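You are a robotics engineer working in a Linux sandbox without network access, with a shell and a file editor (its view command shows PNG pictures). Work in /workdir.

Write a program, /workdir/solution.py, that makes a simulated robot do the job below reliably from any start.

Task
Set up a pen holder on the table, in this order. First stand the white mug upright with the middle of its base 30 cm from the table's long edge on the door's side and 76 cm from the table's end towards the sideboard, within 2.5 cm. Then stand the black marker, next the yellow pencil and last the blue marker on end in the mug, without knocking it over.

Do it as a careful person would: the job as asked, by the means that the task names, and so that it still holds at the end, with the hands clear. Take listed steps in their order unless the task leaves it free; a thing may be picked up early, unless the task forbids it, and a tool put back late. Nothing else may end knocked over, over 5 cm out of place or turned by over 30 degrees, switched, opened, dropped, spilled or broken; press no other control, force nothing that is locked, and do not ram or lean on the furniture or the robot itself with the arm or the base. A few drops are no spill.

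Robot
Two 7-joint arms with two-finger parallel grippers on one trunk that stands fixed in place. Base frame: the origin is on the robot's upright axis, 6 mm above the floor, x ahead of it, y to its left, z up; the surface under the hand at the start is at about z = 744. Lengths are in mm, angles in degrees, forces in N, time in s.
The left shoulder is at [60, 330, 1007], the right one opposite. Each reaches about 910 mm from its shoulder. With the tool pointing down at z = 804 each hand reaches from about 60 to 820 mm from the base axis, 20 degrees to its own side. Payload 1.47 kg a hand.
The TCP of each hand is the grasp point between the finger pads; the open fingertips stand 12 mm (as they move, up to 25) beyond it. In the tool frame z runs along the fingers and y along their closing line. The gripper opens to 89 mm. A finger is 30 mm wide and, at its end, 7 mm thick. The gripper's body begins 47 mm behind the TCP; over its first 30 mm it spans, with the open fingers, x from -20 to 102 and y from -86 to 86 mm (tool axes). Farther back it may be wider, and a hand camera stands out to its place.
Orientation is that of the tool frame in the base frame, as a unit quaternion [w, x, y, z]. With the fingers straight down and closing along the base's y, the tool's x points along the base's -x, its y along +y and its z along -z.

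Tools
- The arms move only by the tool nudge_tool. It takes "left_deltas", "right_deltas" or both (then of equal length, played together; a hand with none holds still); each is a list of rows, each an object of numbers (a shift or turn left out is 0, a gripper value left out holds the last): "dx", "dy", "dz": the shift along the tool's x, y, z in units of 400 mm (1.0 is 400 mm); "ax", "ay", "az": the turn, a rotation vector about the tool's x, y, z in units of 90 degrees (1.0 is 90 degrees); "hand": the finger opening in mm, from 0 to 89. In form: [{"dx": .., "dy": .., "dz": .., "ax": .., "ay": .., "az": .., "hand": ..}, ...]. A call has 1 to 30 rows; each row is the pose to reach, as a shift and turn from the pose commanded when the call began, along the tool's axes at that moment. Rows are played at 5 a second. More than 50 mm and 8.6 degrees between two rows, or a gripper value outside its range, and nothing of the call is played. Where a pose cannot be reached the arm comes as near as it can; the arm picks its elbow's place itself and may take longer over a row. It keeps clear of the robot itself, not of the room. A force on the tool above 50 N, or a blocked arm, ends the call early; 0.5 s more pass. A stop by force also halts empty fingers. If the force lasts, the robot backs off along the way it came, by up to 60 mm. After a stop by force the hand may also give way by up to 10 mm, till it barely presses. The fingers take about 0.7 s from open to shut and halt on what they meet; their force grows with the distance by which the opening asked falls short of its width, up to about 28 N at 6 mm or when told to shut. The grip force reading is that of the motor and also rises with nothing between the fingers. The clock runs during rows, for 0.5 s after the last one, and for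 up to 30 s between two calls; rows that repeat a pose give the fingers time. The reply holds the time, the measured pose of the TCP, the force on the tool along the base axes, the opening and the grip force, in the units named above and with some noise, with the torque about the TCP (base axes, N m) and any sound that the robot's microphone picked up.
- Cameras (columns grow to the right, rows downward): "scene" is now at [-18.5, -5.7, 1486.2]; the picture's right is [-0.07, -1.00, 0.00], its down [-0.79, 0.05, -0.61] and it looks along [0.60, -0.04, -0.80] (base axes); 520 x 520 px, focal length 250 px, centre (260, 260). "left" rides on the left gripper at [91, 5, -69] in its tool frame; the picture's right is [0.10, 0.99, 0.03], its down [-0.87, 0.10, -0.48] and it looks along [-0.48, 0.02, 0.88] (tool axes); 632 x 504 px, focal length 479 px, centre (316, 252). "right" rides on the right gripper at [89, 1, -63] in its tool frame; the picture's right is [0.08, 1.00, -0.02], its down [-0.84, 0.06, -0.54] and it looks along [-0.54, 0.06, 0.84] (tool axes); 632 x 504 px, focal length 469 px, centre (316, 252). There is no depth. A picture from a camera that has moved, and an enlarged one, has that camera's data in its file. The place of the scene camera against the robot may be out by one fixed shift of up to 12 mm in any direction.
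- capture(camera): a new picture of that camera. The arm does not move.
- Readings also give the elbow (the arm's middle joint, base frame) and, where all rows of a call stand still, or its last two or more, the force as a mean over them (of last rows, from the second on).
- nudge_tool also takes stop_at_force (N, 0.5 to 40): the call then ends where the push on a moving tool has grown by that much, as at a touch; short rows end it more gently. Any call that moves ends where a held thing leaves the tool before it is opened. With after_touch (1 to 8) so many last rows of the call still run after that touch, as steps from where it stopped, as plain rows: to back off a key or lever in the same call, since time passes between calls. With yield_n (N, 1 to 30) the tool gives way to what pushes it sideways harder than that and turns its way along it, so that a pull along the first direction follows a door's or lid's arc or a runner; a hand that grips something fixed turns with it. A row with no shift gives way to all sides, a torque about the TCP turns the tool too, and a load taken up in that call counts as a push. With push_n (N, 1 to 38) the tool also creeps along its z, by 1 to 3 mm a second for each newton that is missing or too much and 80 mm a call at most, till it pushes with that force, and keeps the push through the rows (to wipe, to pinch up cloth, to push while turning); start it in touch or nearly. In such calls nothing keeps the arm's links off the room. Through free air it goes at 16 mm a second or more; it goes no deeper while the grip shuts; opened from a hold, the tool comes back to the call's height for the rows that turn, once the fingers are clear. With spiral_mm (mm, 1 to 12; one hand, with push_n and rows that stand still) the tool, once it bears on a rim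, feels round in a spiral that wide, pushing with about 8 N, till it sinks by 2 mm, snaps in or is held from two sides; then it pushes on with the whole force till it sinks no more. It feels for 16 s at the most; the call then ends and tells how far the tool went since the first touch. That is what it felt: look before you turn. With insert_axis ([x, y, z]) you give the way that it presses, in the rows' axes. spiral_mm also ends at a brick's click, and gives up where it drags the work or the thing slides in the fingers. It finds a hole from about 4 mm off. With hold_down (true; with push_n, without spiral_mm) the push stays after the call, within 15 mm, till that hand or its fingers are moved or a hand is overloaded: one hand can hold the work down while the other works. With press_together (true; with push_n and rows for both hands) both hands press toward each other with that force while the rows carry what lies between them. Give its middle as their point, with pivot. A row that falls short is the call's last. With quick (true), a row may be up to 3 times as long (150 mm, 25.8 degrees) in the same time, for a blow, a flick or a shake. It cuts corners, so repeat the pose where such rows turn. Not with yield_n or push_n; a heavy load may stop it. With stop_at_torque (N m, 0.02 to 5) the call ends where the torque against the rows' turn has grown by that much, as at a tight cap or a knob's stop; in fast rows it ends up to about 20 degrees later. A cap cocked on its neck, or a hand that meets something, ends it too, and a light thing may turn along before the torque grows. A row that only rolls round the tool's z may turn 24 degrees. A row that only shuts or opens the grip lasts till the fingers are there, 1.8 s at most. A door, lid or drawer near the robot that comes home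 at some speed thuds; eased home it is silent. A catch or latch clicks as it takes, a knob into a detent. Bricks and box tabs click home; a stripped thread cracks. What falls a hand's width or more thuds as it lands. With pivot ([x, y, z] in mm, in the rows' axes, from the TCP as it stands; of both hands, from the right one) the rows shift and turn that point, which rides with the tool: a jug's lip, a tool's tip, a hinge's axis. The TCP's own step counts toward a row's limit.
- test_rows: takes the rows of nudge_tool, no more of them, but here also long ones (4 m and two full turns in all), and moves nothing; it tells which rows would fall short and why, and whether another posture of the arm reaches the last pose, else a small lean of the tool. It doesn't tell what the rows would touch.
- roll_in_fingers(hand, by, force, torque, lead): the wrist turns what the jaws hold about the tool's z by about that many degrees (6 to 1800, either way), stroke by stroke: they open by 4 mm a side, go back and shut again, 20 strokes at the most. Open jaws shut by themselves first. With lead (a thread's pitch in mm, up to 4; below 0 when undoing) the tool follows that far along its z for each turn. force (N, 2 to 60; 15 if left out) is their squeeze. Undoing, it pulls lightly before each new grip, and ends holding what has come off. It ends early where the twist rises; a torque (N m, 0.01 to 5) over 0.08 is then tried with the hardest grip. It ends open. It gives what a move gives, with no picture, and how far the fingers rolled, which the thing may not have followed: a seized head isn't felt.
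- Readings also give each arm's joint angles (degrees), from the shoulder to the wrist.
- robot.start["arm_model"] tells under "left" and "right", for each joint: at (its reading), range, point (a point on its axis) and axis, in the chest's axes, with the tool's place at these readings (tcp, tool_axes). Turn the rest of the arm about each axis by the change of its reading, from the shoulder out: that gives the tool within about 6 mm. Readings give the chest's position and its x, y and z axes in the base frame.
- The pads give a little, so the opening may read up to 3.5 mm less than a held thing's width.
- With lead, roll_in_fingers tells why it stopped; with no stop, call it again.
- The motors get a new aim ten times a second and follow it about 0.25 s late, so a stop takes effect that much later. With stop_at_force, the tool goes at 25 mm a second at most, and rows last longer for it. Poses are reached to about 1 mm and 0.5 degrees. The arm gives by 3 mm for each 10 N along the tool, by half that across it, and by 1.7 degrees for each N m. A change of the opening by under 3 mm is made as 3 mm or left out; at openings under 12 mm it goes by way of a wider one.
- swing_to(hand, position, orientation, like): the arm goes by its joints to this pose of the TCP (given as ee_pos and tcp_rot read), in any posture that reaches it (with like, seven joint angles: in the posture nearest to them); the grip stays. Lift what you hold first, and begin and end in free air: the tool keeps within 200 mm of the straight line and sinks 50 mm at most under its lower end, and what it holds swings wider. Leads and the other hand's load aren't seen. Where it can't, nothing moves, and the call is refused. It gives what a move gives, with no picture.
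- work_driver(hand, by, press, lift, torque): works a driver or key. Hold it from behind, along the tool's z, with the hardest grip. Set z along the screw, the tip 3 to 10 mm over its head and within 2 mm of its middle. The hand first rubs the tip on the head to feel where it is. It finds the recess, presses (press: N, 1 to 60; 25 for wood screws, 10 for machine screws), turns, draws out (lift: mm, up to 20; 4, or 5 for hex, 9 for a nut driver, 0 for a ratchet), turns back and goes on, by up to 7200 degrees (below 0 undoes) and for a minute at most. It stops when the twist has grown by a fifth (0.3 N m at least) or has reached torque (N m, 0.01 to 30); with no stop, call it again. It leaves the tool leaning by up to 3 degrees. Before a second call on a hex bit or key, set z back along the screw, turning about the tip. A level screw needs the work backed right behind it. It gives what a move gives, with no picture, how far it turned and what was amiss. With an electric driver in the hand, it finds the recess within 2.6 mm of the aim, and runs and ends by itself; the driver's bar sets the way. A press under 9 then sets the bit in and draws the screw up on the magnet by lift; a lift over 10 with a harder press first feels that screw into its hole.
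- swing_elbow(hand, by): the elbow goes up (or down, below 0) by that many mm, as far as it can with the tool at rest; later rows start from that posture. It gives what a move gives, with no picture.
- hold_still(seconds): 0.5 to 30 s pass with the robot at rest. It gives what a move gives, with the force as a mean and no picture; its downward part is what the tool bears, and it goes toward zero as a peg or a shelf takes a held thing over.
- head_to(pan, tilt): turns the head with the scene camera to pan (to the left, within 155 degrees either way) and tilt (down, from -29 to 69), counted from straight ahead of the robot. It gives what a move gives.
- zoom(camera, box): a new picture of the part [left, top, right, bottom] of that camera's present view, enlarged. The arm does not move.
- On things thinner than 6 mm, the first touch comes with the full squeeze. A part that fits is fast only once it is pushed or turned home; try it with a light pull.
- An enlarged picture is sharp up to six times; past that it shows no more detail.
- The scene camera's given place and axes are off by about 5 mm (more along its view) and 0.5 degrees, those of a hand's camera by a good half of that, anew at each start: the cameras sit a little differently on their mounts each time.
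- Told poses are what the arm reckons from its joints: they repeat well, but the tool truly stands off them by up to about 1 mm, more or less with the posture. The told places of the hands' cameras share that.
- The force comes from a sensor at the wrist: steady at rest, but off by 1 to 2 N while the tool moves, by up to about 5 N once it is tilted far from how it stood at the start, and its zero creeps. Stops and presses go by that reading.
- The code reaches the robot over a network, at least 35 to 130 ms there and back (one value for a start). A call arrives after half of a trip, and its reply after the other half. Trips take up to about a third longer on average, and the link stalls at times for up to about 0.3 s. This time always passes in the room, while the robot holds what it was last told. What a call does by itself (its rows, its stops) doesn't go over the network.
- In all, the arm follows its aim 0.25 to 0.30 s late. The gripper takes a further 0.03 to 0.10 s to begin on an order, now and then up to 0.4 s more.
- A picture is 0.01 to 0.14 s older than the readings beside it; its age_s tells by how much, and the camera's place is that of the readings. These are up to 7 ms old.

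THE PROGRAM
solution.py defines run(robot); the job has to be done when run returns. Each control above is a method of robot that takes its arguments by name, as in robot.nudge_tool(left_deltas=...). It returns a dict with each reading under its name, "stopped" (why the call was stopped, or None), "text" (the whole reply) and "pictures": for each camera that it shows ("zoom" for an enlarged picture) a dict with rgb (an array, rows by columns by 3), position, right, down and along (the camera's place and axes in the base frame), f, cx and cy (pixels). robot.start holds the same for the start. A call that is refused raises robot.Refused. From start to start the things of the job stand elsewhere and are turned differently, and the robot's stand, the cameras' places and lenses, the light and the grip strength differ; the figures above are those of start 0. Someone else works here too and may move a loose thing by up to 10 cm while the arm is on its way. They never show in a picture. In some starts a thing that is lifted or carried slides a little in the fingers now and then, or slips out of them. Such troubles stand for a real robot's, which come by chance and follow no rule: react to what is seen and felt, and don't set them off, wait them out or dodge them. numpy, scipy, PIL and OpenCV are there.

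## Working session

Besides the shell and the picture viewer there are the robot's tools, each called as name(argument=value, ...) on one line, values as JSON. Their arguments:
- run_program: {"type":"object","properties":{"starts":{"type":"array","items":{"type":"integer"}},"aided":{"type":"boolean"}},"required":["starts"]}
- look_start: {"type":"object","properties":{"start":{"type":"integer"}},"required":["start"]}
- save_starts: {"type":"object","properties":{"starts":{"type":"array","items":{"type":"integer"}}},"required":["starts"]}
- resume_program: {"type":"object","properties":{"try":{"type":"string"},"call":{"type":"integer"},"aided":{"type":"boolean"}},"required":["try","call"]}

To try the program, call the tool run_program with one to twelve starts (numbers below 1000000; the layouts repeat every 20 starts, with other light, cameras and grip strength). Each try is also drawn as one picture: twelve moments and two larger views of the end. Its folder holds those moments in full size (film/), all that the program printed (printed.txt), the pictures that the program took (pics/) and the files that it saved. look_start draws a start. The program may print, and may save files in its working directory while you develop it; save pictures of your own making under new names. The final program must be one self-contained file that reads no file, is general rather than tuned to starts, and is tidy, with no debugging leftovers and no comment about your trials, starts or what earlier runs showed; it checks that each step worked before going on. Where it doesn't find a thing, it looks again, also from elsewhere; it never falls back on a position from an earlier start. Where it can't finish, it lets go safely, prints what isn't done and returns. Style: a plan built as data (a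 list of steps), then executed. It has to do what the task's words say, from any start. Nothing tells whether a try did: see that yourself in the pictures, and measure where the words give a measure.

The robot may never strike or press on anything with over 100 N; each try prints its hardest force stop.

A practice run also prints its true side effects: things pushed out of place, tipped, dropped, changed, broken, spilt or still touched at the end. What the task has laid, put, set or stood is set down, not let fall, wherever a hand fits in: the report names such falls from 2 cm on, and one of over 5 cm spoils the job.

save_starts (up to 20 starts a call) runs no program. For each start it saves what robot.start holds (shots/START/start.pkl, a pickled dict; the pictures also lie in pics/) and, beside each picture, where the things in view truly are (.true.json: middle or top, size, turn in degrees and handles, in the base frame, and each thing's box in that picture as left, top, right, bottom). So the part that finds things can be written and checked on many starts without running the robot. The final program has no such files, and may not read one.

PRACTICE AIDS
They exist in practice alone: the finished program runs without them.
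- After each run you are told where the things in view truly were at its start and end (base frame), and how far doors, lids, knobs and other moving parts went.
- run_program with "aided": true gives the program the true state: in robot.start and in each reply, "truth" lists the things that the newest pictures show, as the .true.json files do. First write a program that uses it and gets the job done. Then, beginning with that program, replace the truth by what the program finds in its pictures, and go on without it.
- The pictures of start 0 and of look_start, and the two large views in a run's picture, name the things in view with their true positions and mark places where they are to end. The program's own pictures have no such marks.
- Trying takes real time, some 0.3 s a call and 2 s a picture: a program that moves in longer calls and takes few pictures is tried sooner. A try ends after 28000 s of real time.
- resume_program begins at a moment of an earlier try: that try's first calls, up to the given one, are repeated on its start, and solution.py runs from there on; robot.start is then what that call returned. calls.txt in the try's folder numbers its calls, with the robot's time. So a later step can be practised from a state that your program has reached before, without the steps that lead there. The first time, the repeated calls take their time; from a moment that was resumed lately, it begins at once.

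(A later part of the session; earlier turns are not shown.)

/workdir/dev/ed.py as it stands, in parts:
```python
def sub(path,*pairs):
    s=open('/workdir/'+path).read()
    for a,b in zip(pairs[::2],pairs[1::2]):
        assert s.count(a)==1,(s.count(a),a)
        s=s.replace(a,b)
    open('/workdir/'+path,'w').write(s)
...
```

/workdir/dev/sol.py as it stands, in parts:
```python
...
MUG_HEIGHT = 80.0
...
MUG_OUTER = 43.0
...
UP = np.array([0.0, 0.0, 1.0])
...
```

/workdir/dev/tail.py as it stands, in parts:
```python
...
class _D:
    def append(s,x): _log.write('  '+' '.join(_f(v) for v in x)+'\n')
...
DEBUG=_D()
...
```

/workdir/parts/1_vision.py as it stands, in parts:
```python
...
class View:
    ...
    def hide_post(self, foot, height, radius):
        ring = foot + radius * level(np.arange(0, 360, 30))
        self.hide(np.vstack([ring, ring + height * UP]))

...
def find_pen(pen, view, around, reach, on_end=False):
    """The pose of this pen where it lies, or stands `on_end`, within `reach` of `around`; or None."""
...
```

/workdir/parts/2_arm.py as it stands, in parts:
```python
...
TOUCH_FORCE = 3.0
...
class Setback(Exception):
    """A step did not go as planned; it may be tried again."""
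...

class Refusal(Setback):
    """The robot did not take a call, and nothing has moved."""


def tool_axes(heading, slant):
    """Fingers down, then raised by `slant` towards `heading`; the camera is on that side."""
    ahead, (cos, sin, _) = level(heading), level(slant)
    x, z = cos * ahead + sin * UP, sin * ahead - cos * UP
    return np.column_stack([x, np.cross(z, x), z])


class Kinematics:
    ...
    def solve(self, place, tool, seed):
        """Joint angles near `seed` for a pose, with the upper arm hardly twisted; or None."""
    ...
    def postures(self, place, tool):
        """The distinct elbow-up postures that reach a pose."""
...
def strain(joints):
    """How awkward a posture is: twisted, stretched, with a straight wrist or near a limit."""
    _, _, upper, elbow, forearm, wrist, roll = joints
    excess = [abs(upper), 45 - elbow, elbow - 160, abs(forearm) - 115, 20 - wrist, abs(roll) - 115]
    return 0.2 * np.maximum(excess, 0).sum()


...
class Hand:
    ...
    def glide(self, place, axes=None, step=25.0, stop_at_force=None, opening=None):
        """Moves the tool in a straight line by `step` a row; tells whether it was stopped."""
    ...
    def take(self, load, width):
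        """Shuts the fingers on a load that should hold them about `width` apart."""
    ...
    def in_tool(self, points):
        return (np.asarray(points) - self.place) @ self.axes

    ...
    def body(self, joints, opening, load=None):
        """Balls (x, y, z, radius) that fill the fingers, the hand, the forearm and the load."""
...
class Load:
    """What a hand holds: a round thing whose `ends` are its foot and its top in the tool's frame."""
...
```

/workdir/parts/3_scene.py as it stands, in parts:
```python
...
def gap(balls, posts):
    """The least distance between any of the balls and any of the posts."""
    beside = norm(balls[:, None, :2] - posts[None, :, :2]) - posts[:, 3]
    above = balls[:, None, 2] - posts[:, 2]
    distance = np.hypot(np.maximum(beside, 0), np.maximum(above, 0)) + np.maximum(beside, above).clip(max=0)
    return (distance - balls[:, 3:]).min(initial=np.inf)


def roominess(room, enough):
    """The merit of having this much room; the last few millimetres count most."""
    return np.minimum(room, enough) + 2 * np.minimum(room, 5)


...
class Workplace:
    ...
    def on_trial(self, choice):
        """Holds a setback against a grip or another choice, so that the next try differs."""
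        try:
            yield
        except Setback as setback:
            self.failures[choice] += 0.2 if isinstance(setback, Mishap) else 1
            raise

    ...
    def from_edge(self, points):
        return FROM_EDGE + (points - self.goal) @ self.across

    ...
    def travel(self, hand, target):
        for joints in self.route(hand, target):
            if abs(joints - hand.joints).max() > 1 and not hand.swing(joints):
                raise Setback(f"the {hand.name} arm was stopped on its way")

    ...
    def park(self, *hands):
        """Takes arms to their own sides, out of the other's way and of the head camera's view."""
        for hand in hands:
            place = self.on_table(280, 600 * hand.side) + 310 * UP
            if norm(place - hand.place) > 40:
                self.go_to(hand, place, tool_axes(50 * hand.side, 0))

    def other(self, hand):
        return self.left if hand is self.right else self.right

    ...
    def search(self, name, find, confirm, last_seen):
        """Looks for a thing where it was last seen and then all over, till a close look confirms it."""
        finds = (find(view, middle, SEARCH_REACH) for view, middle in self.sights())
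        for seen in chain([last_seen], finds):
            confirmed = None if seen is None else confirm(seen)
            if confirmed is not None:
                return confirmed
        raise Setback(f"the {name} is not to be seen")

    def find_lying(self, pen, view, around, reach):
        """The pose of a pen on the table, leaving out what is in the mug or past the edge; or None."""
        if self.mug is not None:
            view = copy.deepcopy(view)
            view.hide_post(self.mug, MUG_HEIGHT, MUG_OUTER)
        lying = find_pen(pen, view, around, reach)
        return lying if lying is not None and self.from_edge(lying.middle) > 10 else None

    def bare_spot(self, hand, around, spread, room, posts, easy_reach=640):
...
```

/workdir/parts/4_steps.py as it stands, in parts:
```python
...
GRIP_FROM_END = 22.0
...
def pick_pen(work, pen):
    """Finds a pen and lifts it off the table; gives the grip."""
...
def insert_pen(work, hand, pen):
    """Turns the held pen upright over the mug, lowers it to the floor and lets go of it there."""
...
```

```bash
cd /workdir && cat parts/4_steps.py
```

```text
# ---------------------------------------------------------------- the table

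def calibrate_camera(work, hand):
    """Finds how far a hand's camera sits off its told place, from two views half a turn apart."""
    point = work.on_table(520, 170 * hand.side)
    first = work.look_at(hand, point, 300, twist=90)
    axes = hand.axes
    shift = picture_shift(first, work.look_at(hand, point, 300, twist=-90), point)
    if shift is not None:
        hand.lens_error += axes.T @ shift / 2


def adopt_corner(work, views):
    found = find_table_corner(views, work.table_z)
    if found is None:
        return False
    corner, work.across = found
    work.goal = corner + FROM_EDGE * work.across + FROM_END * np.cross(UP, work.across)
    work.clutter = Clutter(corner, work.across)
    return True


def find_edges(work, views):
    """Finds the table's corner in the views, adding views from elsewhere if need be."""
    spare_points = [(400, -300), (500, -850), (480, -600), (400, 300)]
    while not adopt_corner(work, views):
        if not spare_points:
            raise Setback("the table's edges are not to be seen")
        point = work.on_table(*spare_points.pop(0))
        views.append(work.look_at(work.nearest_hand(point), point, 420))


def feel_table(work, hand):
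    """Finds the table's height by touching a bare spot with the fingertips."""
    around = work.beside_goal(-130, 0)
    work.note_clutter(work.look_at(hand, around, 420))
    spot = work.bare_spot(hand, around, 90, 130, work.posts()) + FINGERTIP * UP
    axes = tool_axes(hand.arm.bearing(spot), 0)
    hand.grip(20)
    work.go_to(hand, spot + 100 * UP, axes)
    if (hand.glide(spot + TABLE_HEIGHT_SPREAD * UP, axes, stop_at_force=TOUCH_FORCE + 1)
            or not hand.glide(spot - TABLE_HEIGHT_SPREAD * UP, axes, 1.5, TOUCH_FORCE + 1)):
        raise Setback("the table was not felt at a likely height")
    work.table_z = hand.place[2] - FINGERTIP
    hand.glide(spot + 100 * UP, axes)


def measure_table(work):
    """Finds the table's height, its near edge and its right end, and so the mug's place."""
    work.link.call("head_to", pan=0, tilt=52)
    views = []
    for hand, y in ((work.left, 40), (work.right, -720)):
        calibrate_camera(work, hand)
        views.append(work.look_at(hand, work.on_table(430, y), 420))
    find_edges(work, views)
    feel_table(work, work.nearest_hand(work.goal))
    find_edges(work, views)
    work.measured = True


def table_is_measured(work):
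    return work.measured


# ---------------------------------------------------------------- taking stock

def look_at_mug(work, seen):
    """Measures the mug from above, about where it was seen; gives the view or None."""
    work.mug = seen
    for _ in range(3):
        expected = work.mug
        hand = min(work.hands, key=lambda hand: norm(hand.place - expected))
        view = work.look_at(hand, expected)
        work.mug = find_mug(view, expected, 150)
        if work.mug is None:
            break
        if norm(work.mug - expected) < 35:
            work.handle = find_handle(view, work.mug)
            return view
    work.mug = work.handle = None
    return None


def locate_mug(work):
    """Finds and measures the mug; gives its views from above and from the head."""
    from_above = work.search("mug", find_mug, partial(look_at_mug, work), work.mug)
    work.park(*work.hands)
    from_head = work.head_view_of_mug()
    seen = find_mug(from_head, work.mug, 40)
    if seen is not None and norm(work.head_error + work.mug - seen) < 35:
        work.head_error += work.mug - seen
        from_head.position += work.mug - seen
    DEBUG.append(("inmug", from_above, from_head, work.mug, work.head_error, seen is not None))
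    return from_above, from_head


def take_stock(work):
    """Finds out where the mug is, which pens are in it, and what lies on the table."""
    mug_views = locate_mug(work)
    sights = work.overview()
    for pen in PENS:
        finds = (work.find_lying(pen, view, middle, SEARCH_REACH) for view, middle in sights)
        lying = next(filter(None, finds), None)
        standing = find_standing_pen(mug_views, work.mug, pen) if pen in work.lifted else None
        signs = (pen in work.standing, standing is not None, lying is None)
        DEBUG.append(("signs", pen.name, signs, lying))
        work.lying.pop(pen, None)
        if sum(signs) < 2:
            work.standing.pop(pen, None)
            if lying is not None:
                work.lying[pen] = lying
        elif standing is not None:
            work.standing[pen] = standing - work.mug
    work.clutter.erase(work.mug, work.mug, MUG_OUTER + 15)
    for view in [view for view, _ in sights[::-1]] + [mug_views[0]]:
        work.note_clutter(view)


# ---------------------------------------------------------------- picking up and laying down pens

# The centre of the rounded fingertip corner that is lowest in a slanted grip, and its radius.
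FINGER_CORNER = np.array([-13.0, 0.0, FINGERTIP - 2])
CORNER_RADIUS = 2.5
GRIP_FROM_END = 22.0


@dataclass(frozen=True)
class PenGrip:
    """A way to pinch a lying pen. The end on the camera's side is to become its foot."""
    pen: Pen
    hand: Hand
    head_is_foot: bool
    from_top: float
    slant: float
    roll: float

    @property
    def opening(self):
        return 2 * self.pen.radius + (10 if self.roll else 18)

    @property
    def depth(self):
        """How far the fingertips get past the pen's axis before they touch the table."""
        cos, sin, _ = level(abs(self.roll))
        return (self.pen.radius - (self.opening / 2 + 7) * sin) / cos

    @property
    def fit_for_mug(self):
        """Any other grip only serves to lay the pen somewhere handier."""
        return self.from_top == GRIP_FROM_END and self.slant > 10 and self.depth > 3.5

    @property
    def drawback(self):
        outcome = self.pen.wobble * self.head_is_foot if self.fit_for_mug else 24
        return 0.4 * abs(self.slant - 27) + 0.8 * abs(self.roll) + outcome

    def pose(self, lying):
        """The tool's place and axes for the pinch, and the direction it comes from."""
        to_foot = lying.to_head if self.head_is_foot else -lying.to_head
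        rolled = turn(to_foot, self.roll)
        axes = rolled @ tool_axes(azimuth_of(to_foot), self.slant)
        corner = (lying.middle - to_foot * (self.pen.length / 2 - self.from_top)
                  - (self.depth - CORNER_RADIUS) * rolled @ UP)
        return corner - axes @ FINGER_CORNER, axes, rolled @ UP


def plan_pen_grip(work, pen, lying):
    """The best grip for a lying pen, and the posture above it."""
    work.clutter.erase(*lying.ends(pen), pen.radius + 9)
    posts = work.posts()
    grips = [PenGrip(pen, *choice) for choice in product(
        work.hands, (True, False), (GRIP_FROM_END, pen.length / 2, pen.length - GRIP_FROM_END),
        (3, 15, 27, 40, 52), (0, 7, -7, 14, -14))]
    best, best_merit = None, -np.inf
    for grip in sorted((grip for grip in grips if grip.depth > 1.7), key=lambda grip: grip.drawback):
        if best_merit > roominess(np.inf, 20) - grip.drawback:
            break
        hand = grip.hand
        place, axes, back = grip.pose(lying)
        for pick in hand.arm.postures(place, axes):
            above = hand.arm.solve(place + 100 * back, axes, pick)
            if above is None:
                continue
            room = gap(hand.body(pick, grip.opening), posts)
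            merit = (roominess(room, 20) - max(strain(pick), strain(above)) - grip.drawback
                     - FAILURE_COST * work.failures[grip] + 0.01 * min(hand.side * place[1], 0))
            if merit > best_merit:
                best, best_merit = (grip, above), merit
                DEBUG.append(("pengrip", hand.name, 1 if grip.head_is_foot else -1, grip.from_top, grip.slant, grip.roll, room, merit, pick.round()))
    if best is None:
        raise Setback(f"the {pen.name} is out of reach")
    return best


def look_at_pen(work, pen, seen):
    """Measures a lying pen from above, about where it was seen; gives its pose or None."""
    expected = at_height(seen.middle, work.table_z)
    for aside in (0, 110, -110):
        point = expected + aside * np.cross(UP, seen.to_head)
        view = work.look_at(work.nearest_hand(expected), point, 360)
        lying = work.find_lying(pen, view, expected, 140)
        if lying is not None:
            work.note_clutter(view)
            return lying
    return None


def pinch_pen(grip, lying, by_feel):
    """From above the pen, lowers the fingers round it until they touch the table, and shuts them.

    With `by_feel`, the pose just measured from higher up serves where the close views fail.
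    """
    hand, pen = grip.hand, grip.pen
    for height in (30, 10):
        tracked = track_pen(hand.look(), pen, lying)
        if tracked is not None:
            lying = tracked
        elif not by_feel:
            raise Setback(f"the {pen.name} is not to be seen under the hand")
        place, axes, back = grip.pose(lying)
        if hand.glide(place + height * back, axes, 5.0, TOUCH_FORCE):
            raise Setback(f"the hand met something above the {pen.name}")
    hand.glide(place - 4 * back, axes, 1.2, TOUCH_FORCE)
    DEBUG.append(("touch", hand.place - place))
    if hand.place[2] > place[2] + 3.5:
        raise Setback(f"the fingers did not get down beside the {pen.name}")
    ends = hand.in_tool(lying.ends(pen)) * [1, 0, 1]
    hand.take(Load(pen.name, ends[::-1] if grip.head_is_foot else ends, pen.radius), 2 * pen.radius)


def pick_pen(work, pen):
    """Finds a pen and lifts it off the table; gives the grip."""
    lying = work.search(pen.name, partial(work.find_lying, pen), partial(look_at_pen, work, pen),
                        work.lying.get(pen))
    grip, above = plan_pen_grip(work, pen, lying)
    hand = grip.hand
    work.park(work.other(hand))
    hand.grip(grip.opening)
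    with work.on_trial(grip), work.on_trial(pen):
        work.travel(hand, above)
        pinch_pen(grip, lying, by_feel=work.failures[pen] >= 3)
    work.lifted.add(pen)
    hand.glide(hand.place + 45 * UP, step=10.0)
    return grip


def leave_edge(work, hand):
    """Brings a pen that was lying near the table's edge further over the table before it is raised."""
    from_edge = work.from_edge(hand.in_base(hand.load.ends)).min()
    inward = hand.arm.solve(hand.place + (110 - from_edge) * work.across, hand.axes, hand.joints)
    if from_edge < 90 and inward is not None and work.headroom(hand, inward, work.posts()) > 25:
        work.travel(hand, inward)


def lay_pen(work, hand):
    """Lays the held pen on a bare spot, pointing the way that suits this arm."""
    load = hand.load
    posts = np.vstack([work.posts(), [*(work.goal + MUG_HEIGHT * UP), MUG_OUTER]])
    spot = work.bare_spot(hand, work.beside_goal(-150, 170 * hand.side), 210, 115, posts)
    heading = hand.arm.bearing(spot)
    axes = tool_axes(heading, load.slant)
    place = spot + load.radius * UP - axes @ load.ends.mean(axis=0)
    work.go_to(hand, place + np.clip(hand.place[2] - place[2], 45, 170) * UP, axes)
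    hand.glide(place - 6 * UP, axes, 2.0, TOUCH_FORCE)
    # A pen that has swung in the fingers lands on its foot, and is then turned flat about that.
    height = hand.place[2] - place[2]
    if height > 10:
        arm = max(norm(load.ends[0] - FINGER_CORNER), height)
        over_foot = place + np.sqrt(arm ** 2 - height ** 2) * level(heading)
        for z in np.array([0.7, 0.35, 0]) * height:
            hand.glide(over_foot - np.sqrt(arm ** 2 - z ** 2) * level(heading) + z * UP, axes, 4.0, 10.0)
    hand.let_go(2 * load.radius + 14)
    hand.glide(hand.place + 80 * UP, step=12.0)


# ---------------------------------------------------------------- the mug

MUG_OPENING = 32.0
RIM_WIDTH = 10.0
# A mug that is pinched at its rim hangs a little askew, with its base this far towards the pinch.
MUG_SKEW = 7.0


@dataclass(frozen=True)
class MugGrip:
    """A pinch of the rim, where it lies at the angle `side` from the hand's heading."""
    hand: Hand
    heading: float
    side: float
    slant: float

    @property
    def axes(self):
        return tool_axes(self.heading, self.slant)

    @property
    def offset(self):
        """From the middle of the mug's base to the tool."""
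        return (MUG_LIP - 1) * level(self.heading + self.side) + (MUG_HEIGHT - 12) * UP - 8 * self.axes[:, 2]


def rise_from_rim(work):
    """The shift that takes the fingers from the rim to above the mug and its pens."""
    return (170 if work.standing else 70) * UP


def plan_mug_grip(work):
    """The grip that best suits both places, the posture above it, and the mug's turn on its way."""
    clutter = work.clutter_posts()
    around_mug = np.vstack([clutter, work.handle_posts(), work.pen_posts()])
    best, best_merit = None, -np.inf
    for hand, bearing, side, slant in product(work.hands, range(-60, 61, 20), (90, -90), (12, 24, 36)):
        grip = MugGrip(hand, round(hand.arm.bearing(work.mug), -1) + bearing, side, slant)
        picks = hand.arm.postures(work.mug + grip.offset, grip.axes)
        if not picks:
            continue
        pick = min(picks, key=strain)
        above = hand.arm.solve(work.mug + grip.offset + rise_from_rim(work), grip.axes, pick)
        if above is None:
            continue
        room = gap(hand.body(pick, MUG_OPENING), around_mug)
        pick_merit = (roominess(room, 20) - strain(pick) - 0.15 * abs(slant - 22) - 0.02 * abs(bearing)
                      - FAILURE_COST * work.failures[grip])
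        for twist in (0, 25, -25):
            spin = turn(UP, twist)
            put = hand.arm.solve(work.goal + spin @ grip.offset, spin @ grip.axes, pick)
            if put is None:
                continue
            handle = work.goal + (HANDLE_REACH - 10) * level(work.handle + twist) + 40 * UP
            balls = np.vstack([hand.body(put, MUG_OPENING), [*handle, 10]])
            merit = pick_merit + roominess(gap(balls, clutter), 20) - strain(put) - 0.03 * abs(twist)
            if merit > best_merit:
                best, best_merit = (grip, above, spin), merit
                DEBUG.append(("muggrip", hand.name, bearing, side, slant, twist, room, merit))
    if best is None:
        raise Setback("the mug is out of reach")
    return best


def plan_mug_way(work, spin):
    """A point to carry the mug by, and the height that this way needs."""
    posts = work.clutter_posts()
    handle = level(work.handle) * (HANDLE_REACH - 12)
    sideways = unit(np.cross(UP, work.goal - work.mug))
    ways = []
    for detour in range(-150, 151, 30):
        via = (work.mug + work.goal) / 2 + detour * sideways
        if detour and work.from_edge(via) < 90:
            continue
        track = np.vstack([np.linspace(work.mug, via, 12), np.linspace(via, work.goal, 12)])
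        height = 0.0
        for offset, radius in ((0, MUG_OUTER), (handle, 12), (spin @ handle, 12)):
            beside = norm((track + offset)[:, None, :2] - posts[None, :, :2]).min(axis=0) - posts[:, 3]
            height = max(height, (posts[beside < radius + 10, 2] - work.table_z).max(initial=0))
        ways.append((height + 0.05 * abs(detour), via, max(30.0, height + 18)))
    return min(ways, key=lambda way: way[0])[1:]


def set_mug_down(work, hand):
    """Lowers the mug until it stands, lets go of it and takes the fingers out."""
    work.mug = at_height(hand.in_base(hand.load.ends[0]), work.table_z)
    place = work.mug - hand.axes @ hand.load.ends[0]
    if not hand.glide(place + 12 * UP, None, 3.0, TOUCH_FORCE):
        hand.glide(place - 12 * UP, None, 1.5, TOUCH_FORCE)
    hand.let_go(MUG_OPENING)
    hand.glide(hand.place + rise_from_rim(work), step=15.0)


def move_mug(work):
    """Pinches the mug's rim and carries the mug low over the table to its place."""
    grip, above, spin = plan_mug_grip(work)
    hand, axes = grip.hand, grip.axes
    via, height = plan_mug_way(work, spin)
    DEBUG.append(("mugway", via, height))
    work.park(work.other(hand))
    hand.grip(MUG_OPENING)
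    with work.on_trial(grip):
        work.travel(hand, above)
        for place in (work.mug + grip.offset + 48 * UP, work.mug + grip.offset):
            if mug_has_moved(hand.look(), work.mug):
                raise Mishap("the mug is no longer where it was seen")
            if hand.glide(place, axes, 4.0, TOUCH_FORCE):
                raise Setback("the fingers met something at the mug's rim")
        offset = grip.offset - MUG_SKEW * level(azimuth_of(grip.offset))
        unladen = hand.reading("contact_force")[2]
        hand.take(Load("mug", np.array([-offset, MUG_HEIGHT * UP - offset]) @ axes, MUG_OUTER), RIM_WIDTH)
    hand.glide(work.mug + offset + height * UP, axes, 8.0)
    for point, turned in ((via, np.eye(3)), (work.goal, spin)):
        drags = hand.reading("contact_force")[2] > unladen + 0.5
        if drags or hand.glide(point + turned @ offset + height * UP, turned @ axes, 8.0, TOUCH_FORCE + 2):
            raise Setback("the mug does not hang free")
    set_mug_down(work, hand)


def place_mug(work):
    """Stands the mug on its place, or first clears away a pen that lies there."""
    if work.handle is None:
        raise Setback("the mug has not been measured")
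    for pen, lying in work.lying.items():
        if norm(np.linspace(*lying.ends(pen), 20) - work.goal).min() < MUG_OUTER + pen.radius + 8:
            lay_pen(work, pick_pen(work, pen).hand)
            return
    move_mug(work)


def mug_is_placed(work):
    """With pens in it, the mug is not moved for the last few millimetres."""
    return work.mug is not None and norm(work.mug - work.goal) < (16 if work.standing else 9)


# ---------------------------------------------------------------- standing pens in the mug

RIM_GAP = 2.0
ABOVE_MUG = 110.0


@dataclass(frozen=True)
class Insertion:
    """The hand points along `heading`; the pen stands on the floor and leans towards `lane`."""
    heading: float
    lane: float
    lean: float

    def pose(self, mug, load):
        run = (MUG_HEIGHT - MUG_FLOOR) * np.tan(np.radians(self.lean))
        foot = mug + (MUG_INNER - load.radius - RIM_GAP - run) * level(self.lane) + MUG_FLOOR * UP
        axes = turn(level(self.lane + 90), self.lean) @ tool_axes(self.heading + 180, load.slant - 90)
        return foot - axes @ load.ends[0], axes


def plan_insertion(work, hand, pen):
    """The best way to put the held pen in, and the posture above the mug.

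    The hand comes from its own side, where it does not hide the pen from the head camera.
    """
    clutter, mug, pens = work.clutter_posts(), work.mug_posts(), work.pen_posts()
    opening = 2 * pen.radius + 22
    best, best_merit = None, -np.inf
    for heading in -hand.side * np.arange(45, 106, 15):
        seeds = hand.arm.postures(*Insertion(heading, heading + 180, pen.lean).pose(work.mug, hand.load))
        for seed, lane, lean in product(seeds, range(0, 360, 30), (pen.lean, 3.0)):
            insertion = Insertion(heading, lane, lean)
            place, axes = insertion.pose(work.mug, hand.load)
            down = hand.arm.solve(place, axes, seed)
            above = None if down is None else hand.arm.solve(place + ABOVE_MUG * UP, axes, down)
            if above is None:
                continue
            body = hand.body(down, opening)
            rooms = np.array([gap(body, clutter), gap(body, mug) + 8, lowest_point(body) - work.table_z,
                              gap(hand.body(down, opening, hand.load), pens)])
            merit = (roominess(rooms, 14).sum() + 6 * max(level(pen.lanes) @ level(lane)) + 1.5 * lean
                     - 0.1 * abs(abs(heading) - 88) - max(strain(down), strain(above))
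                     - FAILURE_COST * (work.failures["heading", heading] + work.failures["lane", lane]))
            if merit > best_merit:
                best, best_merit = (insertion, above), merit
                DEBUG.append(("insert", heading, f"{lane}/{lean:.0f}", rooms, merit, down.round()))
    if best is None:
        raise Setback(f"the {pen.name} cannot be turned upright over the mug")
    return best


def watch_mug(work, hand):
    """The head camera's view of the mug with the gripper blanked, if the mug is still there."""
    view = work.head_view_of_mug()
    view.hide(hand.in_base(list(product((-30, 30), (-52, 52), (-45, -260)))))
    if mug_has_moved(view, work.mug):
        raise Mishap("the mug is no longer where it was seen")
    return view


def lean_on_rim(hand, lane):
    """Opens the fingers gradually, so that the pen sinks against the rim, and draws them back."""
    _, closing, forward = hand.axes.T
    hand.let_go(max(hand.opening + 4, 12.5))
    hand.glide(hand.place + 6 * (level(lane) @ closing) * closing, step=1.3, opening=hand.opening + 15)
    back = -level(azimuth_of(forward))
    hand.glide(hand.place + 45 * back + 20 * UP, step=8.0)
    hand.glide(hand.place + 20 * back + 80 * UP)


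def check_held_pen(work, hand, pen):
    """Sees how the pen hangs in the fingers above the mug."""
    foot, top = ends = hand.in_base(hand.load.ends)
    pinch = top + GRIP_FROM_END * unit(foot - top)
    ends = find_held_pen(watch_mug(work, hand), work.mug, pen, pinch, hand.axes[:, 1], ends)
    if ends is None:
        raise Setback(f"the {pen.name} has shifted in the fingers")
    hand.load.ends = hand.in_tool(ends)


def insert_pen(work, hand, pen):
    """Turns the held pen upright over the mug, lowers it to the floor and lets go of it there."""
    insertion, above = plan_insertion(work, hand, pen)
    leave_edge(work, hand)
    with work.on_trial(("heading", insertion.heading)):
        work.travel(hand, above)
        check_held_pen(work, hand, pen)
    with work.on_trial(("lane", insertion.lane)):
        place, axes = insertion.pose(work.mug, hand.load)
        hand.glide(place + (ABOVE_MUG - 10) * UP, axes, 6.0)
        touched = hand.glide(place + 10 * UP, axes, 3.0, 2.0) or hand.glide(place - 12 * UP, axes, 1.2, 2.0)
        DEBUG.append(("floor", hand.place - place))
        if not touched or hand.place[2] > place[2] + 18:
            raise Setback(f"the {pen.name} did not come down on the mug's floor")
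    watch_mug(work, hand)
    work.standing[pen] = hand.in_base(hand.load.ends) - work.mug
    lean_on_rim(hand, insertion.lane)


def stand_pen(work, pen):
    """Stands a pen in the mug, or first lays it somewhere handier."""
    grip = pick_pen(work, pen)
    with work.on_trial(grip):
        if grip.fit_for_mug:
            insert_pen(work, grip.hand, pen)
        else:
            lay_pen(work, grip.hand)


def pen_is_standing(work, pen):
    return pen in work.standing


# ---------------------------------------------------------------- after a setback

def free_hands(work):
    """Puts down what the hands still hold, on bare table, and raises them."""
    for hand in work.hands:
        if hand.load is not None and hand.load.name == "mug":
            base = at_height(hand.in_base(hand.load.ends[0]), work.table_z)
            spot = work.bare_spot(hand, base, 100, MUG_OUTER + 10, work.clutter_posts(), easy_reach=900)
            hand.glide(hand.place + spot - base, None, 8.0, 8.0)
            set_mug_down(work, hand)
        near_mug = work.mug is not None and norm((hand.place - work.mug)[:2]) < 120
        height = work.table_z + (260 if near_mug else 130)
        if hand.place[2] < height:
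            hand.glide(at_height(hand.place, height), step=10.0)
        if hand.load is not None:
            lay_pen(work, hand)


def withdraw(work):
    """Takes both hands clear; a load that found no better place is set straight down."""
    for hand in work.hands:
        if hand.load is not None:
            hand.glide(at_height(hand.place, work.table_z), None, 3.0, TOUCH_FORCE)
            hand.let_go(hand.opening + 15)
    free_hands(work)
    work.park(*work.hands)
```

```bash
cd /workdir && cat parts/5_plan.py dev/build.sh dev/tail.py dev/lean.py dev/ends.py
```

```text
# ---------------------------------------------------------------- the plan

@dataclass(frozen=True)
class Step:
    aim: str
    action: Callable
    is_done: Callable
    arguments: tuple = ()
    tries: int = 14


PLAN = [
    Step("measure the table", measure_table, table_is_measured, tries=3),
    Step("stand the mug on its place", place_mug, mug_is_placed),
    Step("stand the black marker in the mug", stand_pen, pen_is_standing, (BLACK_MARKER,)),
    Step("stand the yellow pencil in the mug", stand_pen, pen_is_standing, (PENCIL,)),
    Step("stand the blue marker in the mug", stand_pen, pen_is_standing, (BLUE_MARKER,)),
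]


def attempt(action, work, *arguments):
    """Runs an action; tells whether it went through without a setback."""
    try:
        action(work, *arguments)
        return True
    except Setback as setback:
        print(f"Setback: {setback}.")
        return False


def open_steps(work):
    return [step for step in PLAN if not step.is_done(work, *step.arguments)]


def run(robot):
    """Works on the first step that is not done, and takes stock after each try."""
    work = Workplace(robot)
    tried = Counter()
    while (to_do := open_steps(work)) and tried[to_do[0]] < to_do[0].tries:
        step = to_do[0]
        tried[step] += 1
        if not attempt(step.action, work, *step.arguments):
            if not any(attempt(free_hands, work) for _ in range(3)):
                break
        if work.measured:
            attempt(take_stock, work)
    attempt(withdraw, work)
    print("Not done: " + "; ".join(step.aim for step in to_do) if to_do else "The pen holder is set up.")
#!/bin/bash
# build.sh [tail]: final program has DEBUG lines stripped; a dev build keeps them and appends the tail
cd /workdir
(cat parts/*.py; echo; echo "DEBUG=[]") > dev/sol.py
if [ -n "$1" ]; then cat dev/sol.py "$@" > solution.py; else cat parts/*.py | grep -v 'DEBUG\.append' > solution.py; fi

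# ---- development logging
import pickle, time as _time
np.set_printoptions(precision=1, suppress=True)
_log=open('log.txt','w',buffering=1); _G={'views':[]}
def _f(x):
    return f'{x:.2f}' if isinstance(x,(float,np.floating)) else ('view%d'%x.n if isinstance(x,View) else str(x))
class _D:
    def append(s,x): _log.write('  '+' '.join(_f(v) for v in x)+'\n')
    def __getitem__(s,k): return (0,)
DEBUG=_D()
_print=print
def print(*a): _print(*a); _log.write('!! '+' '.join(map(str,a))+'\n')
_call=Link.call
def _c(self,control,**a):
    r=_call(self,control,**a)
    h=a.get('hand') or ('left' if 'left_deltas' in a else 'right' if 'right_deltas' in a else None)
    _G['n']=_G.get('n',0)+1
    s=f"{_G['n']} t{self.readings['time']} {control} "
    if h:
        s+=f"{h} {r[h+'_ee_pos']} w{r[h+'_gripper_width']} F{r[h+'_contact_force']} q{np.round(r[h+'_joint angles'])}"
        if 'like' in a and abs(np.array(a['like'])-r[h+'_joint angles']).max()>15: s+=f" POSTURE wanted {np.round(a['like'])}"
    if r['stopped']: s+=' STOP '+('touch' if 'as much as was asked' in r['stopped'] else r['stopped'])
    for k in r:
        if 'sound' in k or 'heard' in k or 'reach' in k: s+=f' NOTE {k}: {r[k]}'
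    tr=[t for t in r.get('truth',[]) if t['name'] in('enamel mug','pencil','marker pen')]
    for cam,p in r.get('pictures',{}).items():
        w=_G['work']; s+=f" {cam} view{len(_G['views'])}"
        _G['views'].append(dict(cam=cam,pic={**p,'rgb':cv2.imencode('.png',p['rgb'])[1]},truth=tr,z=w.table_z,mug=w.mug,goal=w.goal,across=w.across,call=_G['n'],standing={k.name:v for k,v in w.standing.items() if isinstance(v,(list,tuple,np.ndarray))},loads={h.name:h.load and dict(vars(h.load)) for h in w.hands},read={k:v for k,v in self.readings.items() if k.startswith(('left_','right_'))}))
        if tr: s+=' TRUE '+' '.join(f"{t['name'][:3]}{[int(v) for v in t['centre']]}y{t['yaw']:.0f}h{t['foot_top_z'][1]-t['foot_top_z'][0]:.0f}" for t in tr)
    _log.write(s+'\n'); return r
Link.call=_c
_vi=View.__init__
def _v(s,p): _vi(s,p); s.n=len(_G['views'])-1
View.__init__=_v
_wi=Workplace.__init__
def _w(s,r): _G['work']=s; _wi(s,r)
Workplace.__init__=_w
_run=run
def run(robot):
    try: _run(robot)
    finally:
        w=_G['work']; _log.write(f'END goal {w.goal} mug {w.mug} cpu {_time.process_time():.0f}\n')
        pickle.dump(_G['views'],open('views.pkl','wb'))

def run(robot):
    work=Workplace(robot); pen=TESTPEN; rng=np.random.default_rng(int(abs(robot.start['left_ee_pos'][1])*10))
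    measure_table(work); take_stock(work)
    while not mug_is_placed(work):
        attempt(place_mug,work) or attempt(free_hands,work); take_stock(work)
    global lean_on_rim, plan_insertion
    class Held(Exception): pass
    real=lean_on_rim; G={}
    def stop(hand,lane): G['hand']=hand; raise Held
    lean_on_rim=stop; pi=plan_insertion
    def plan_insertion(*a): r=pi(*a); G['ins']=r[0]; return r
    try:
        for _ in range(5): attempt(stand_pen,work,pen) or attempt(free_hands,work); take_stock(work)
    except Held: pass
    hand=G['hand']; heading=G['ins'].heading; lane=lane0=G['ins'].lane; lean=G['ins'].lean; out=[]; side=0
    down=[d[2] for d in DEBUG if d[0]=='pengrip'][-1]
    def true():
        T=work.link.call('zoom',camera='scene',box=[160,110,360,310])['truth']; m=[t for t in T if t['name']=='enamel mug'][0]
        ax=np.array(m['centre'])-16*level(m['yaw'])-40*UP
        return [np.array(t['centre'])-ax for t in T if t['name'][:3]==pen.name.split()[1][:3] and t['centre'][2]>ax[2]+30][0]
    try:
      for n in range(36):
        hand.glide(hand.place+8*UP)
        lane=lane0+rng.uniform(-12,12); lean=LEANS[n%len(LEANS)]
        place,axes=Insertion(heading,lane,lean).pose(work.mug,hand.load)
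        hand.glide(place+6*UP,axes,4.); hand.glide(place-12*UP,axes,1.2,2.0)
        place,axes=hand.place,hand.axes; ends=hand.in_base(hand.load.ends); c0=true()
        _, closing, forward = hand.axes.T
        hand.let_go(max(hand.opening + 4, 12.5))
        hand.glide(hand.place + 6 * (level(lane) @ closing) * closing, step=1.3, opening=hand.opening + 15)
        back = -level(azimuth_of(forward)); hand.glide(hand.place + 45 * back + 20 * UP, step=8.0)
        work.link.call('hold_still',seconds=12); c1=true(); d=c1-c0
        out.append(f'{lean}:{d@level(lane):.0f},{d@level(lane+90):.0f}')
        if d[2]<-4: out.append(f'SLID {c0.round()} {c1.round()}'); break
        ends[1]=ends[0]+pen.length*unit(ends.mean(0)+d*[1,1,0]-ends[0])
        pinch=ends[1]+GRIP_FROM_END*unit(ends[0]-ends[1])
        y=unit(np.cross(ends[1]-ends[0],forward)); y*=np.sign(y@closing); ax2=Rotation.align_vectors([y],[closing])[0].as_matrix()@axes
        hand.glide(pinch-ax2@(FINGER_CORNER+[2,0,-4]),ax2,8.)
        hand.take(Load(pen.name,hand.in_tool(ends)*[1,0,1],pen.radius),2*pen.radius)
    except Exception as e: out.append(repr(e))
    print(pen.name,'head down' if down==1 else 'tail down',heading,lane0,' '.join(out))
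import sys,glob,json,cv2,numpy as np
sys.path.insert(0,'/workdir/dev')
from pv import pic
from sol import View,level
from data import truth
def show(prefix,M):
    tiles=[]
    for s,(x,y,z,yaw) in M.items():
        run=f'{prefix}_start{s}'; ax=np.array([x,y,z-40.])-16*level(float(yaw)); T=truth(s%20)
        print(s,'mug off by %.1f mm'%np.hypot(*(ax[:2]-np.array(T['goal'])[:2])),end='; ')
        F=sorted(glob.glob(f'/workdir/runs/{run}/pics/*.png')); k=lambda f:int(f.split('/')[-1][:3])
        top=[f for f in F if f.endswith(('left.png','right.png'))][-1]; side=[f for f in F if f.endswith('zoom.png')][-4]; pair=[]
        for f in (top,side):
            p=pic(run,k(f)); v=View(p); c=ax+[0,0,85]; r=v.focal*(95 if f is top else 115)/np.linalg.norm(v.position-c)
            im=cv2.resize(cv2.getRectSubPix(p['rgb'],(int(2*r),)*2,tuple(v.pixels(c))),(220,220),interpolation=cv2.INTER_AREA); pair.append(im)
        cv2.putText(pair[0],str(s),(3,16),0,.55,(0,255,0),2); tiles.append(np.hstack(pair))
    while len(tiles)%3: tiles.append(tiles[0]*0)
    cv2.imwrite('/tmp/v.png',np.vstack([np.hstack(tiles[i:i+3]) for i in range(0,len(tiles),3)])[...,::-1])
```

```bash
cd /workdir && cat dev/ed.py dev/lg.sh dev/sb.sh dev/sumr.py dev/t29.py && python - <<'E'
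import sys; sys.path.insert(0,'dev')
from ed import sub
sub('parts/2_arm.py','''class Refusal(Setback):''','''class Unseen(Setback):
    """A thing has been looked for all over the table, in vain."""


class Refusal(Setback):''')
sub('parts/3_scene.py','''raise Setback(f"the {name} is not to be seen")''','''raise Unseen(f"the {name} is not to be seen")''')
sub('parts/3_scene.py','''    def find_lying(self, pen, view, around, reach):
        """The pose of a pen on the table, leaving out what is in the mug or past the edge; or None."""
        if self.mug is not None:
            view = copy.deepcopy(view)
            view.hide_post(self.mug, MUG_HEIGHT, MUG_OUTER)
        lying = find_pen(pen, view, around, reach)
        return lying if lying is not None and self.from_edge(lying.middle) > 10 else None
''','''    def find_loose(self, pen, view, around, reach, on_end=False):
        """The pose of a pen on the table, leaving out what is in the mug or past the edge; or None."""
        if self.mug is not None:
            view = copy.deepcopy(view)
            view.hide_post(self.mug, MUG_HEIGHT, MUG_OUTER)
        pose = find_pen(pen, view, around, reach, on_end)
        return pose if pose is not None and self.from_edge(pose.middle) > 10 else None
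''')
s=open('parts/4_steps.py').read().replace('work.find_lying','work.find_loose'); open('parts/4_steps.py','w').write(s)
sub('parts/4_steps.py','''def leave_edge(work, hand):''','''def pick_upright_pen(work, pen):
    """Finds a pen that stands on its end on the table and takes it from the side; gives the hand."""
    pose = work.search(pen.name, partial(work.find_loose, pen, on_end=True), lambda seen: seen, None)
    ends = pose.middle + np.outer([-0.5, 0.5], pen.length * UP)
    posts, opening, ways = work.posts(), 60.0, []
    for hand, bearing in product(work.hands, range(-90, 91, 15)):
        axes = tool_axes(hand.arm.bearing(pose.middle) + bearing + 180, -63)
        place = ends[1] - GRIP_FROM_END * UP - 12 * axes[:, 2]
        for pick in hand.arm.postures(place, axes):
            above = hand.arm.solve(place + 150 * UP, axes, pick)
            if above is not None:
                merit = roominess(gap(hand.body(pick, opening), posts), 40) - max(strain(pick), strain(above))
                ways.append((merit - 0.02 * abs(bearing), hand, above, place, axes))
    if not ways:
        raise Setback(f"the {pen.name} is out of reach")
    _, hand, above, place, axes = max(ways, key=lambda way: way[0])
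    DEBUG.append(("upright", pose.middle, hand.name, _, above.round()))
    work.park(work.other(hand))
    hand.grip(opening)
    work.travel(hand, above)
    if hand.glide(place, axes, 5.0, TOUCH_FORCE):
        raise Setback(f"the hand met something above the {pen.name}")
    hand.take(Load(pen.name, hand.in_tool(ends) * [1, 0, 1], pen.radius), 2 * pen.radius)
    work.lifted.add(pen)
    hand.glide(hand.place + 45 * UP, step=10.0)
    return hand


def leave_edge(work, hand):''')
sub('parts/4_steps.py','''    grip = pick_pen(work, pen)
    with work.on_trial(grip):''','''    try:
        grip = pick_pen(work, pen)
    except Unseen:
        insert_pen(work, pick_upright_pen(work, pen), pen)
        return
    with work.on_trial(grip):''')
E
dev/build.sh dev/tail.py; python -c "import sys; sys.path.insert(0,'dev'); import sol"; grep -l find_lying dev/*.py
```

```text
def sub(path,*pairs):
    s=open('/workdir/'+path).read()
    for a,b in zip(pairs[::2],pairs[1::2]):
        assert s.count(a)==1,(s.count(a),a)
        s=s.replace(a,b)
    open('/workdir/'+path,'w').write(s)
def redef(path,start,end,new):
    s=open('/workdir/'+path).read()
    assert s.count(start)==1,(s.count(start),start)
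    a=s.index(start); b=s.index(end,a+1) if end else len(s)
    open('/workdir/'+path,'w').write(s[:a]+new+s[b:])
#!/bin/bash
# lg.sh run from to : compact log between call numbers
awk -v a=$2 -v b=$3 '/^[0-9]+ t/{n=$1} n>=a&&n<=b' /workdir/runs/$1/log.txt | grep -v -E '^  (bar|width|ends|cap|mug |pencil|muggrip|pengrip|insert|best|route)' | sed -E 's/ q\[[^]]*\]//; s/nudge_tool/N/; s/swing_to/S/; s/, /,/g' | cut -c1-200
#!/bin/bash
# sb.sh run n : the n lines before each setback
grep -v -E '^  (bar|width|ends|cap|mug |pencil|muggrip|best|track|touch)' /workdir/runs/$1/log.txt | awk '{k=$1} (k=="pengrip"||k=="insert")&&k==p{l=$0;next} {if(l!="")print l; l=""} (k=="pengrip"||k=="insert"){l=$0;p=k;next} {p=k;print}' | grep -B$2 -E "${3:-Setback}" | sed -E 's/ F\[[^]]*\]//; s/nudge_tool/N/; s/swing_to/S/; s/, /,/g; s/\. +/ /g; s/STOP stopped[^:]*:/STOP/; s/; the comm.*//' | cut -c1-${4:-150}
import sys,glob,pickle,re,json,numpy as np
sys.path.insert(0,'/workdir/dev')
from data import truth
np.set_printoptions(precision=1,suppress=True)
hv=lambda a:np.array([np.cos(np.radians(a)),np.sin(np.radians(a)),0])
for d in sorted(sum((glob.glob(f'/workdir/runs/{a}*') for a in sys.argv[1:]),[]),key=lambda d:(d[:18],int(d.split('start')[1]))):
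    V=pickle.load(open(d+'/views.pkl','rb')); L=open(d+'/log.txt').read(); out=[]; errs=[]
    for k in re.findall(r'inmug view(\d+)',L):
        v=V[int(k)]; m=[t for t in v['truth'] if t['name']=='enamel mug']
        if not m: continue
        m=m[0]; ax=np.array(m['centre'])-16*hv(m['yaw']); errs.append(np.hypot(*(V[int(k)+1]['mug']-ax)[:2])); s=''
        for t in v['truth']:
            if t is not m and t['centre'][2]>v['z']+30:
                c=np.array(t['centre'])-ax; s+=f"{t['name'][0]}{t['foot_top_z'][1]-t['foot_top_z'][0]:.0f}@{np.degrees(np.arctan2(c[1],c[0])):.0f} "
        if s and (not out or s!=out[-1]): out.append(s)
    ins=[]
    for l in L.split('\n'):
        if l.startswith('  insert'): last=l.split()[1]+'/'+l.split()[2]
        if l.startswith('  heldfit'): ins.append(last+' a'+l.split('[[')[1].split(',')[0]+' s'+'/'.join(l.split()[-2:]).replace('0.',''))
        if l.startswith('  floor'): ins[-1]+=' f'+l.strip(' ]').split()[-1]
    odd=[m for m in re.findall(r'signs (\w+) \w+ \((.*?)\)',L) if m[1] not in('True, True, True','False, False, False')]
    print(d.split('/')[-1],f"mugerr{max(errs,default=0):.1f}",'| '.join(out),'\n     ',' | '.join(ins),[a[:3]+''.join(w[0] for w in b.split()) for a,b in odd] or '', 'POSTURE'*('POSTURE' in L),'REFUSED'*('REFUSED' in L))
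import sys,glob; sys.path.insert(0,'/workdir/dev')
import numpy as np, sol as S
from pv import pic
np.set_printoptions(precision=2,suppress=True)
def show(tag):
    print(tag,' | '.join(' '.join(f'{v:.2f}' if isinstance(v,(float,np.floating)) else str(v) for v in d) for d in S.DEBUG if d[0] in('ends','cap','best'))[:200]); S.DEBUG.clear()
for k in (249,251,253,300):
    v=S.View(pic('025_start67',k)); v.hide_post(np.array([645,-36,744.]),180,60)
    for pen in S.PENS:
        p=S.find_pen(pen,v,np.array([575,-39-370*(k==251),744.]),300,True); show(f'{k} {pen.colour} {p}')
dev/good_022.py
dev/good_025.py
```

run_program(starts=[63,65,67], aided=true)

```text
start 63: the program ran to its end; ended at 328 s after 210 calls; force stops 0; side effects: none; picture: runs/026_start63/film.png
truly, at the start (base frame, mm): enamel mug middle [415.0, -98.0, 796.0], turned -8.0 degrees; table top top [814.0, -24.0, 756.0], turned -92.0 degrees; marker pen middle [615.0, 155.0, 766.0], turned 1.0 degrees; pencil middle [479.0, 220.0, 760.0], turned 166.0 degrees; marker pen middle [516.0, 40.0, 766.0], turned -45.0 degrees
truly, at the end (base frame, mm): enamel mug middle [664.0, -19.0, 796.0], turned -8.0 degrees; marker pen middle [676.0, -18.0, 828.0], turned 177.0 degrees; pencil middle [615.0, -18.0, 846.0], turned -179.0 degrees; marker pen middle [634.0, -41.0, 828.0], turned 60.0 degrees; ruler middle [464.0, -514.0, 758.0], turned -92.0 degrees; lid middle [673.0, -721.0, 966.0], turned -82.0 degrees; safety goggles middle [648.0, 638.0, 796.0], turned -75.0 degrees
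truly, parts that move: lighter trigger slides from 0 (shut) to 8 (open) mm: -0 at the start, -0 to -0 on the way, -0 at the end; lighter gas slide slides from 0 (shut) to 12 (open) mm: 0.1 at the start, 0.1 to 0.1 on the way, 0.1 at the end; kitchen scale tare button slides from 0 (shut) to 2 (open) mm: -0 at the start, -0 to -0 on the way, -0 at the end; dial turns from 0 (shut) to 355 (open) degrees: 0 at the start, 0 to 0 on the way, 0 at the end; red strip turns from 0 (shut) to -41 (open) degrees: -0.2 at the start, -0.2 to -0.2 on the way, -0.2 at the end; red strip turns from 0 (shut) to -41 (open) degrees: -0.2 at the start, -0.2 to -0.2 on the way, -0.2 at the end; red strip turns from 0 (shut) to -41 (open) degrees: -0.2 at the start, -0.2 to -0.2 on the way, -0.2 at the end; red strip turns from 0 (shut) to -41 (open) degrees: -0.2 at the start, -0.2 to -0.2 on the way, -0.2 at the end
The pen holder is set up.

start 65: the program ran to its end; ended at 341 s after 212 calls; force stops 0; side effects: none; picture: runs/026_start65/film.png
truly, at the start (base frame, mm): enamel mug middle [565.0, -303.0, 793.0], turned -10.0 degrees; table top top [846.0, -138.0, 753.0], turned -96.0 degrees; marker pen middle [416.0, -63.0, 762.0], turned 76.0 degrees; pencil middle [598.0, 256.0, 757.0], turned 13.0 degrees; marker pen middle [446.0, -366.0, 762.0], turned -102.0 degrees
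truly, at the end (base frame, mm): enamel mug middle [699.0, -125.0, 793.0], turned -16.0 degrees; table top top [846.0, -138.0, 753.0], turned -96.0 degrees; marker pen middle [708.0, -107.0, 825.0], turned 28.0 degrees; pencil middle [649.0, -121.0, 842.0], turned 3.0 degrees; marker pen middle [671.0, -145.0, 824.0], turned -109.0 degrees; ruler middle [489.0, -560.0, 754.0], turned -123.0 degrees; snuffer cup middle [578.0, -725.0, 801.0], turned -67.0 degrees
truly, parts that move: lighter trigger slides from 0 (shut) to 8 (open) mm: -0 at the start, -0 to -0 on the way, -0 at the end; lighter gas slide slides from 0 (shut) to 12 (open) mm: 0.1 at the start, 0.1 to 0.1 on the way, 0.1 at the end; kitchen scale tare button slides from 0 (shut) to 2 (open) mm: -0 at the start, -0 to -0 on the way, -0 at the end; dial turns from 0 (shut) to 355 (open) degrees: 0 at the start, 0 to 0 on the way, 0 at the end; red strip turns from 0 (shut) to -41 (open) degrees: -0 at the start, -0 to -0 on the way, -0 at the end; red strip turns from 0 (shut) to -41 (open) degrees: 0 at the start, 0 to 0 on the way, 0 at the end; red strip turns from 0 (shut) to -41 (open) degrees: 0.7 at the start, 0.7 to 0.7 on the way, 0.7 at the end; red strip turns from 0 (shut) to -41 (open) degrees: 0.3 at the start, 0.3 to 0.3 on the way, 0.3 at the end
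The pen holder is set up.

start 67: the program ran to its end; ended at 425 s after 268 calls; force stops 0; side effects: none; picture: runs/026_start67/film.png
truly, at the start (base frame, mm): enamel mug middle [448.0, -322.0, 784.0], turned 7.0 degrees; table top top [809.0, -39.0, 744.0], turned -90.0 degrees; marker pen middle [407.0, 240.0, 753.0], turned -12.0 degrees; pencil middle [539.0, 311.0, 747.0], turned -57.0 degrees; marker pen middle [445.0, -75.0, 753.0], turned 19.0 degrees; pliers middle [758.0, 256.0, 751.0], turned 28.0 degrees; sanding block middle [651.0, 409.0, 759.0], turned -50.0 degrees
truly, at the end (base frame, mm): enamel mug middle [662.0, -37.0, 784.0], turned 1.0 degrees; table top top [809.0, -39.0, 744.0], turned -90.0 degrees; marker pen middle [676.0, -37.0, 815.0], turned 2.0 degrees; pencil middle [611.0, -37.0, 833.0], turned 169.0 degrees; marker pen middle [634.0, -63.0, 815.0], turned -119.0 degrees; ruler middle [475.0, -539.0, 745.0], turned -90.0 degrees; safety goggles middle [622.0, 620.0, 778.0], turned -53.0 degrees; lid middle [690.0, -739.0, 954.0], turned -80.0 degrees
truly, parts that move: dial turns from 0 (shut) to 355 (open) degrees: 0 at the start, 0 to 0 on the way, 0 at the end; lighter trigger slides from 0 (shut) to 8 (open) mm: -0 at the start, -0 to -0 on the way, -0 at the end; lighter gas slide slides from 0 (shut) to 12 (open) mm: 0.1 at the start, 0.1 to 0.1 on the way, 0.1 at the end; red strip turns from 0 (shut) to -41 (open) degrees: -0.2 at the start, -0.2 to -0.2 on the way, -0.2 at the end; red strip turns from 0 (shut) to -41 (open) degrees: -0.3 at the start, -0.3 to -0.3 on the way, -0.3 at the end; red strip turns from 0 (shut) to -41 (open) degrees: -0.2 at the start, -0.2 to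 -0.2 on the way, -0.2 at the end; red strip turns from 0 (shut) to -41 (open) degrees: 0.1 at the start, 0.1 to 0.1 on the way, 0.1 at the end; red strip turns from 0 (shut) to -41 (open) degrees: -0.2 at the start, -0.2 to -0.2 on the way, -0.2 at the end
Setback: the black marker is not to be seen under the hand.
Setback: the blue marker has slipped out of the fingers.
The pen holder is set up.
```

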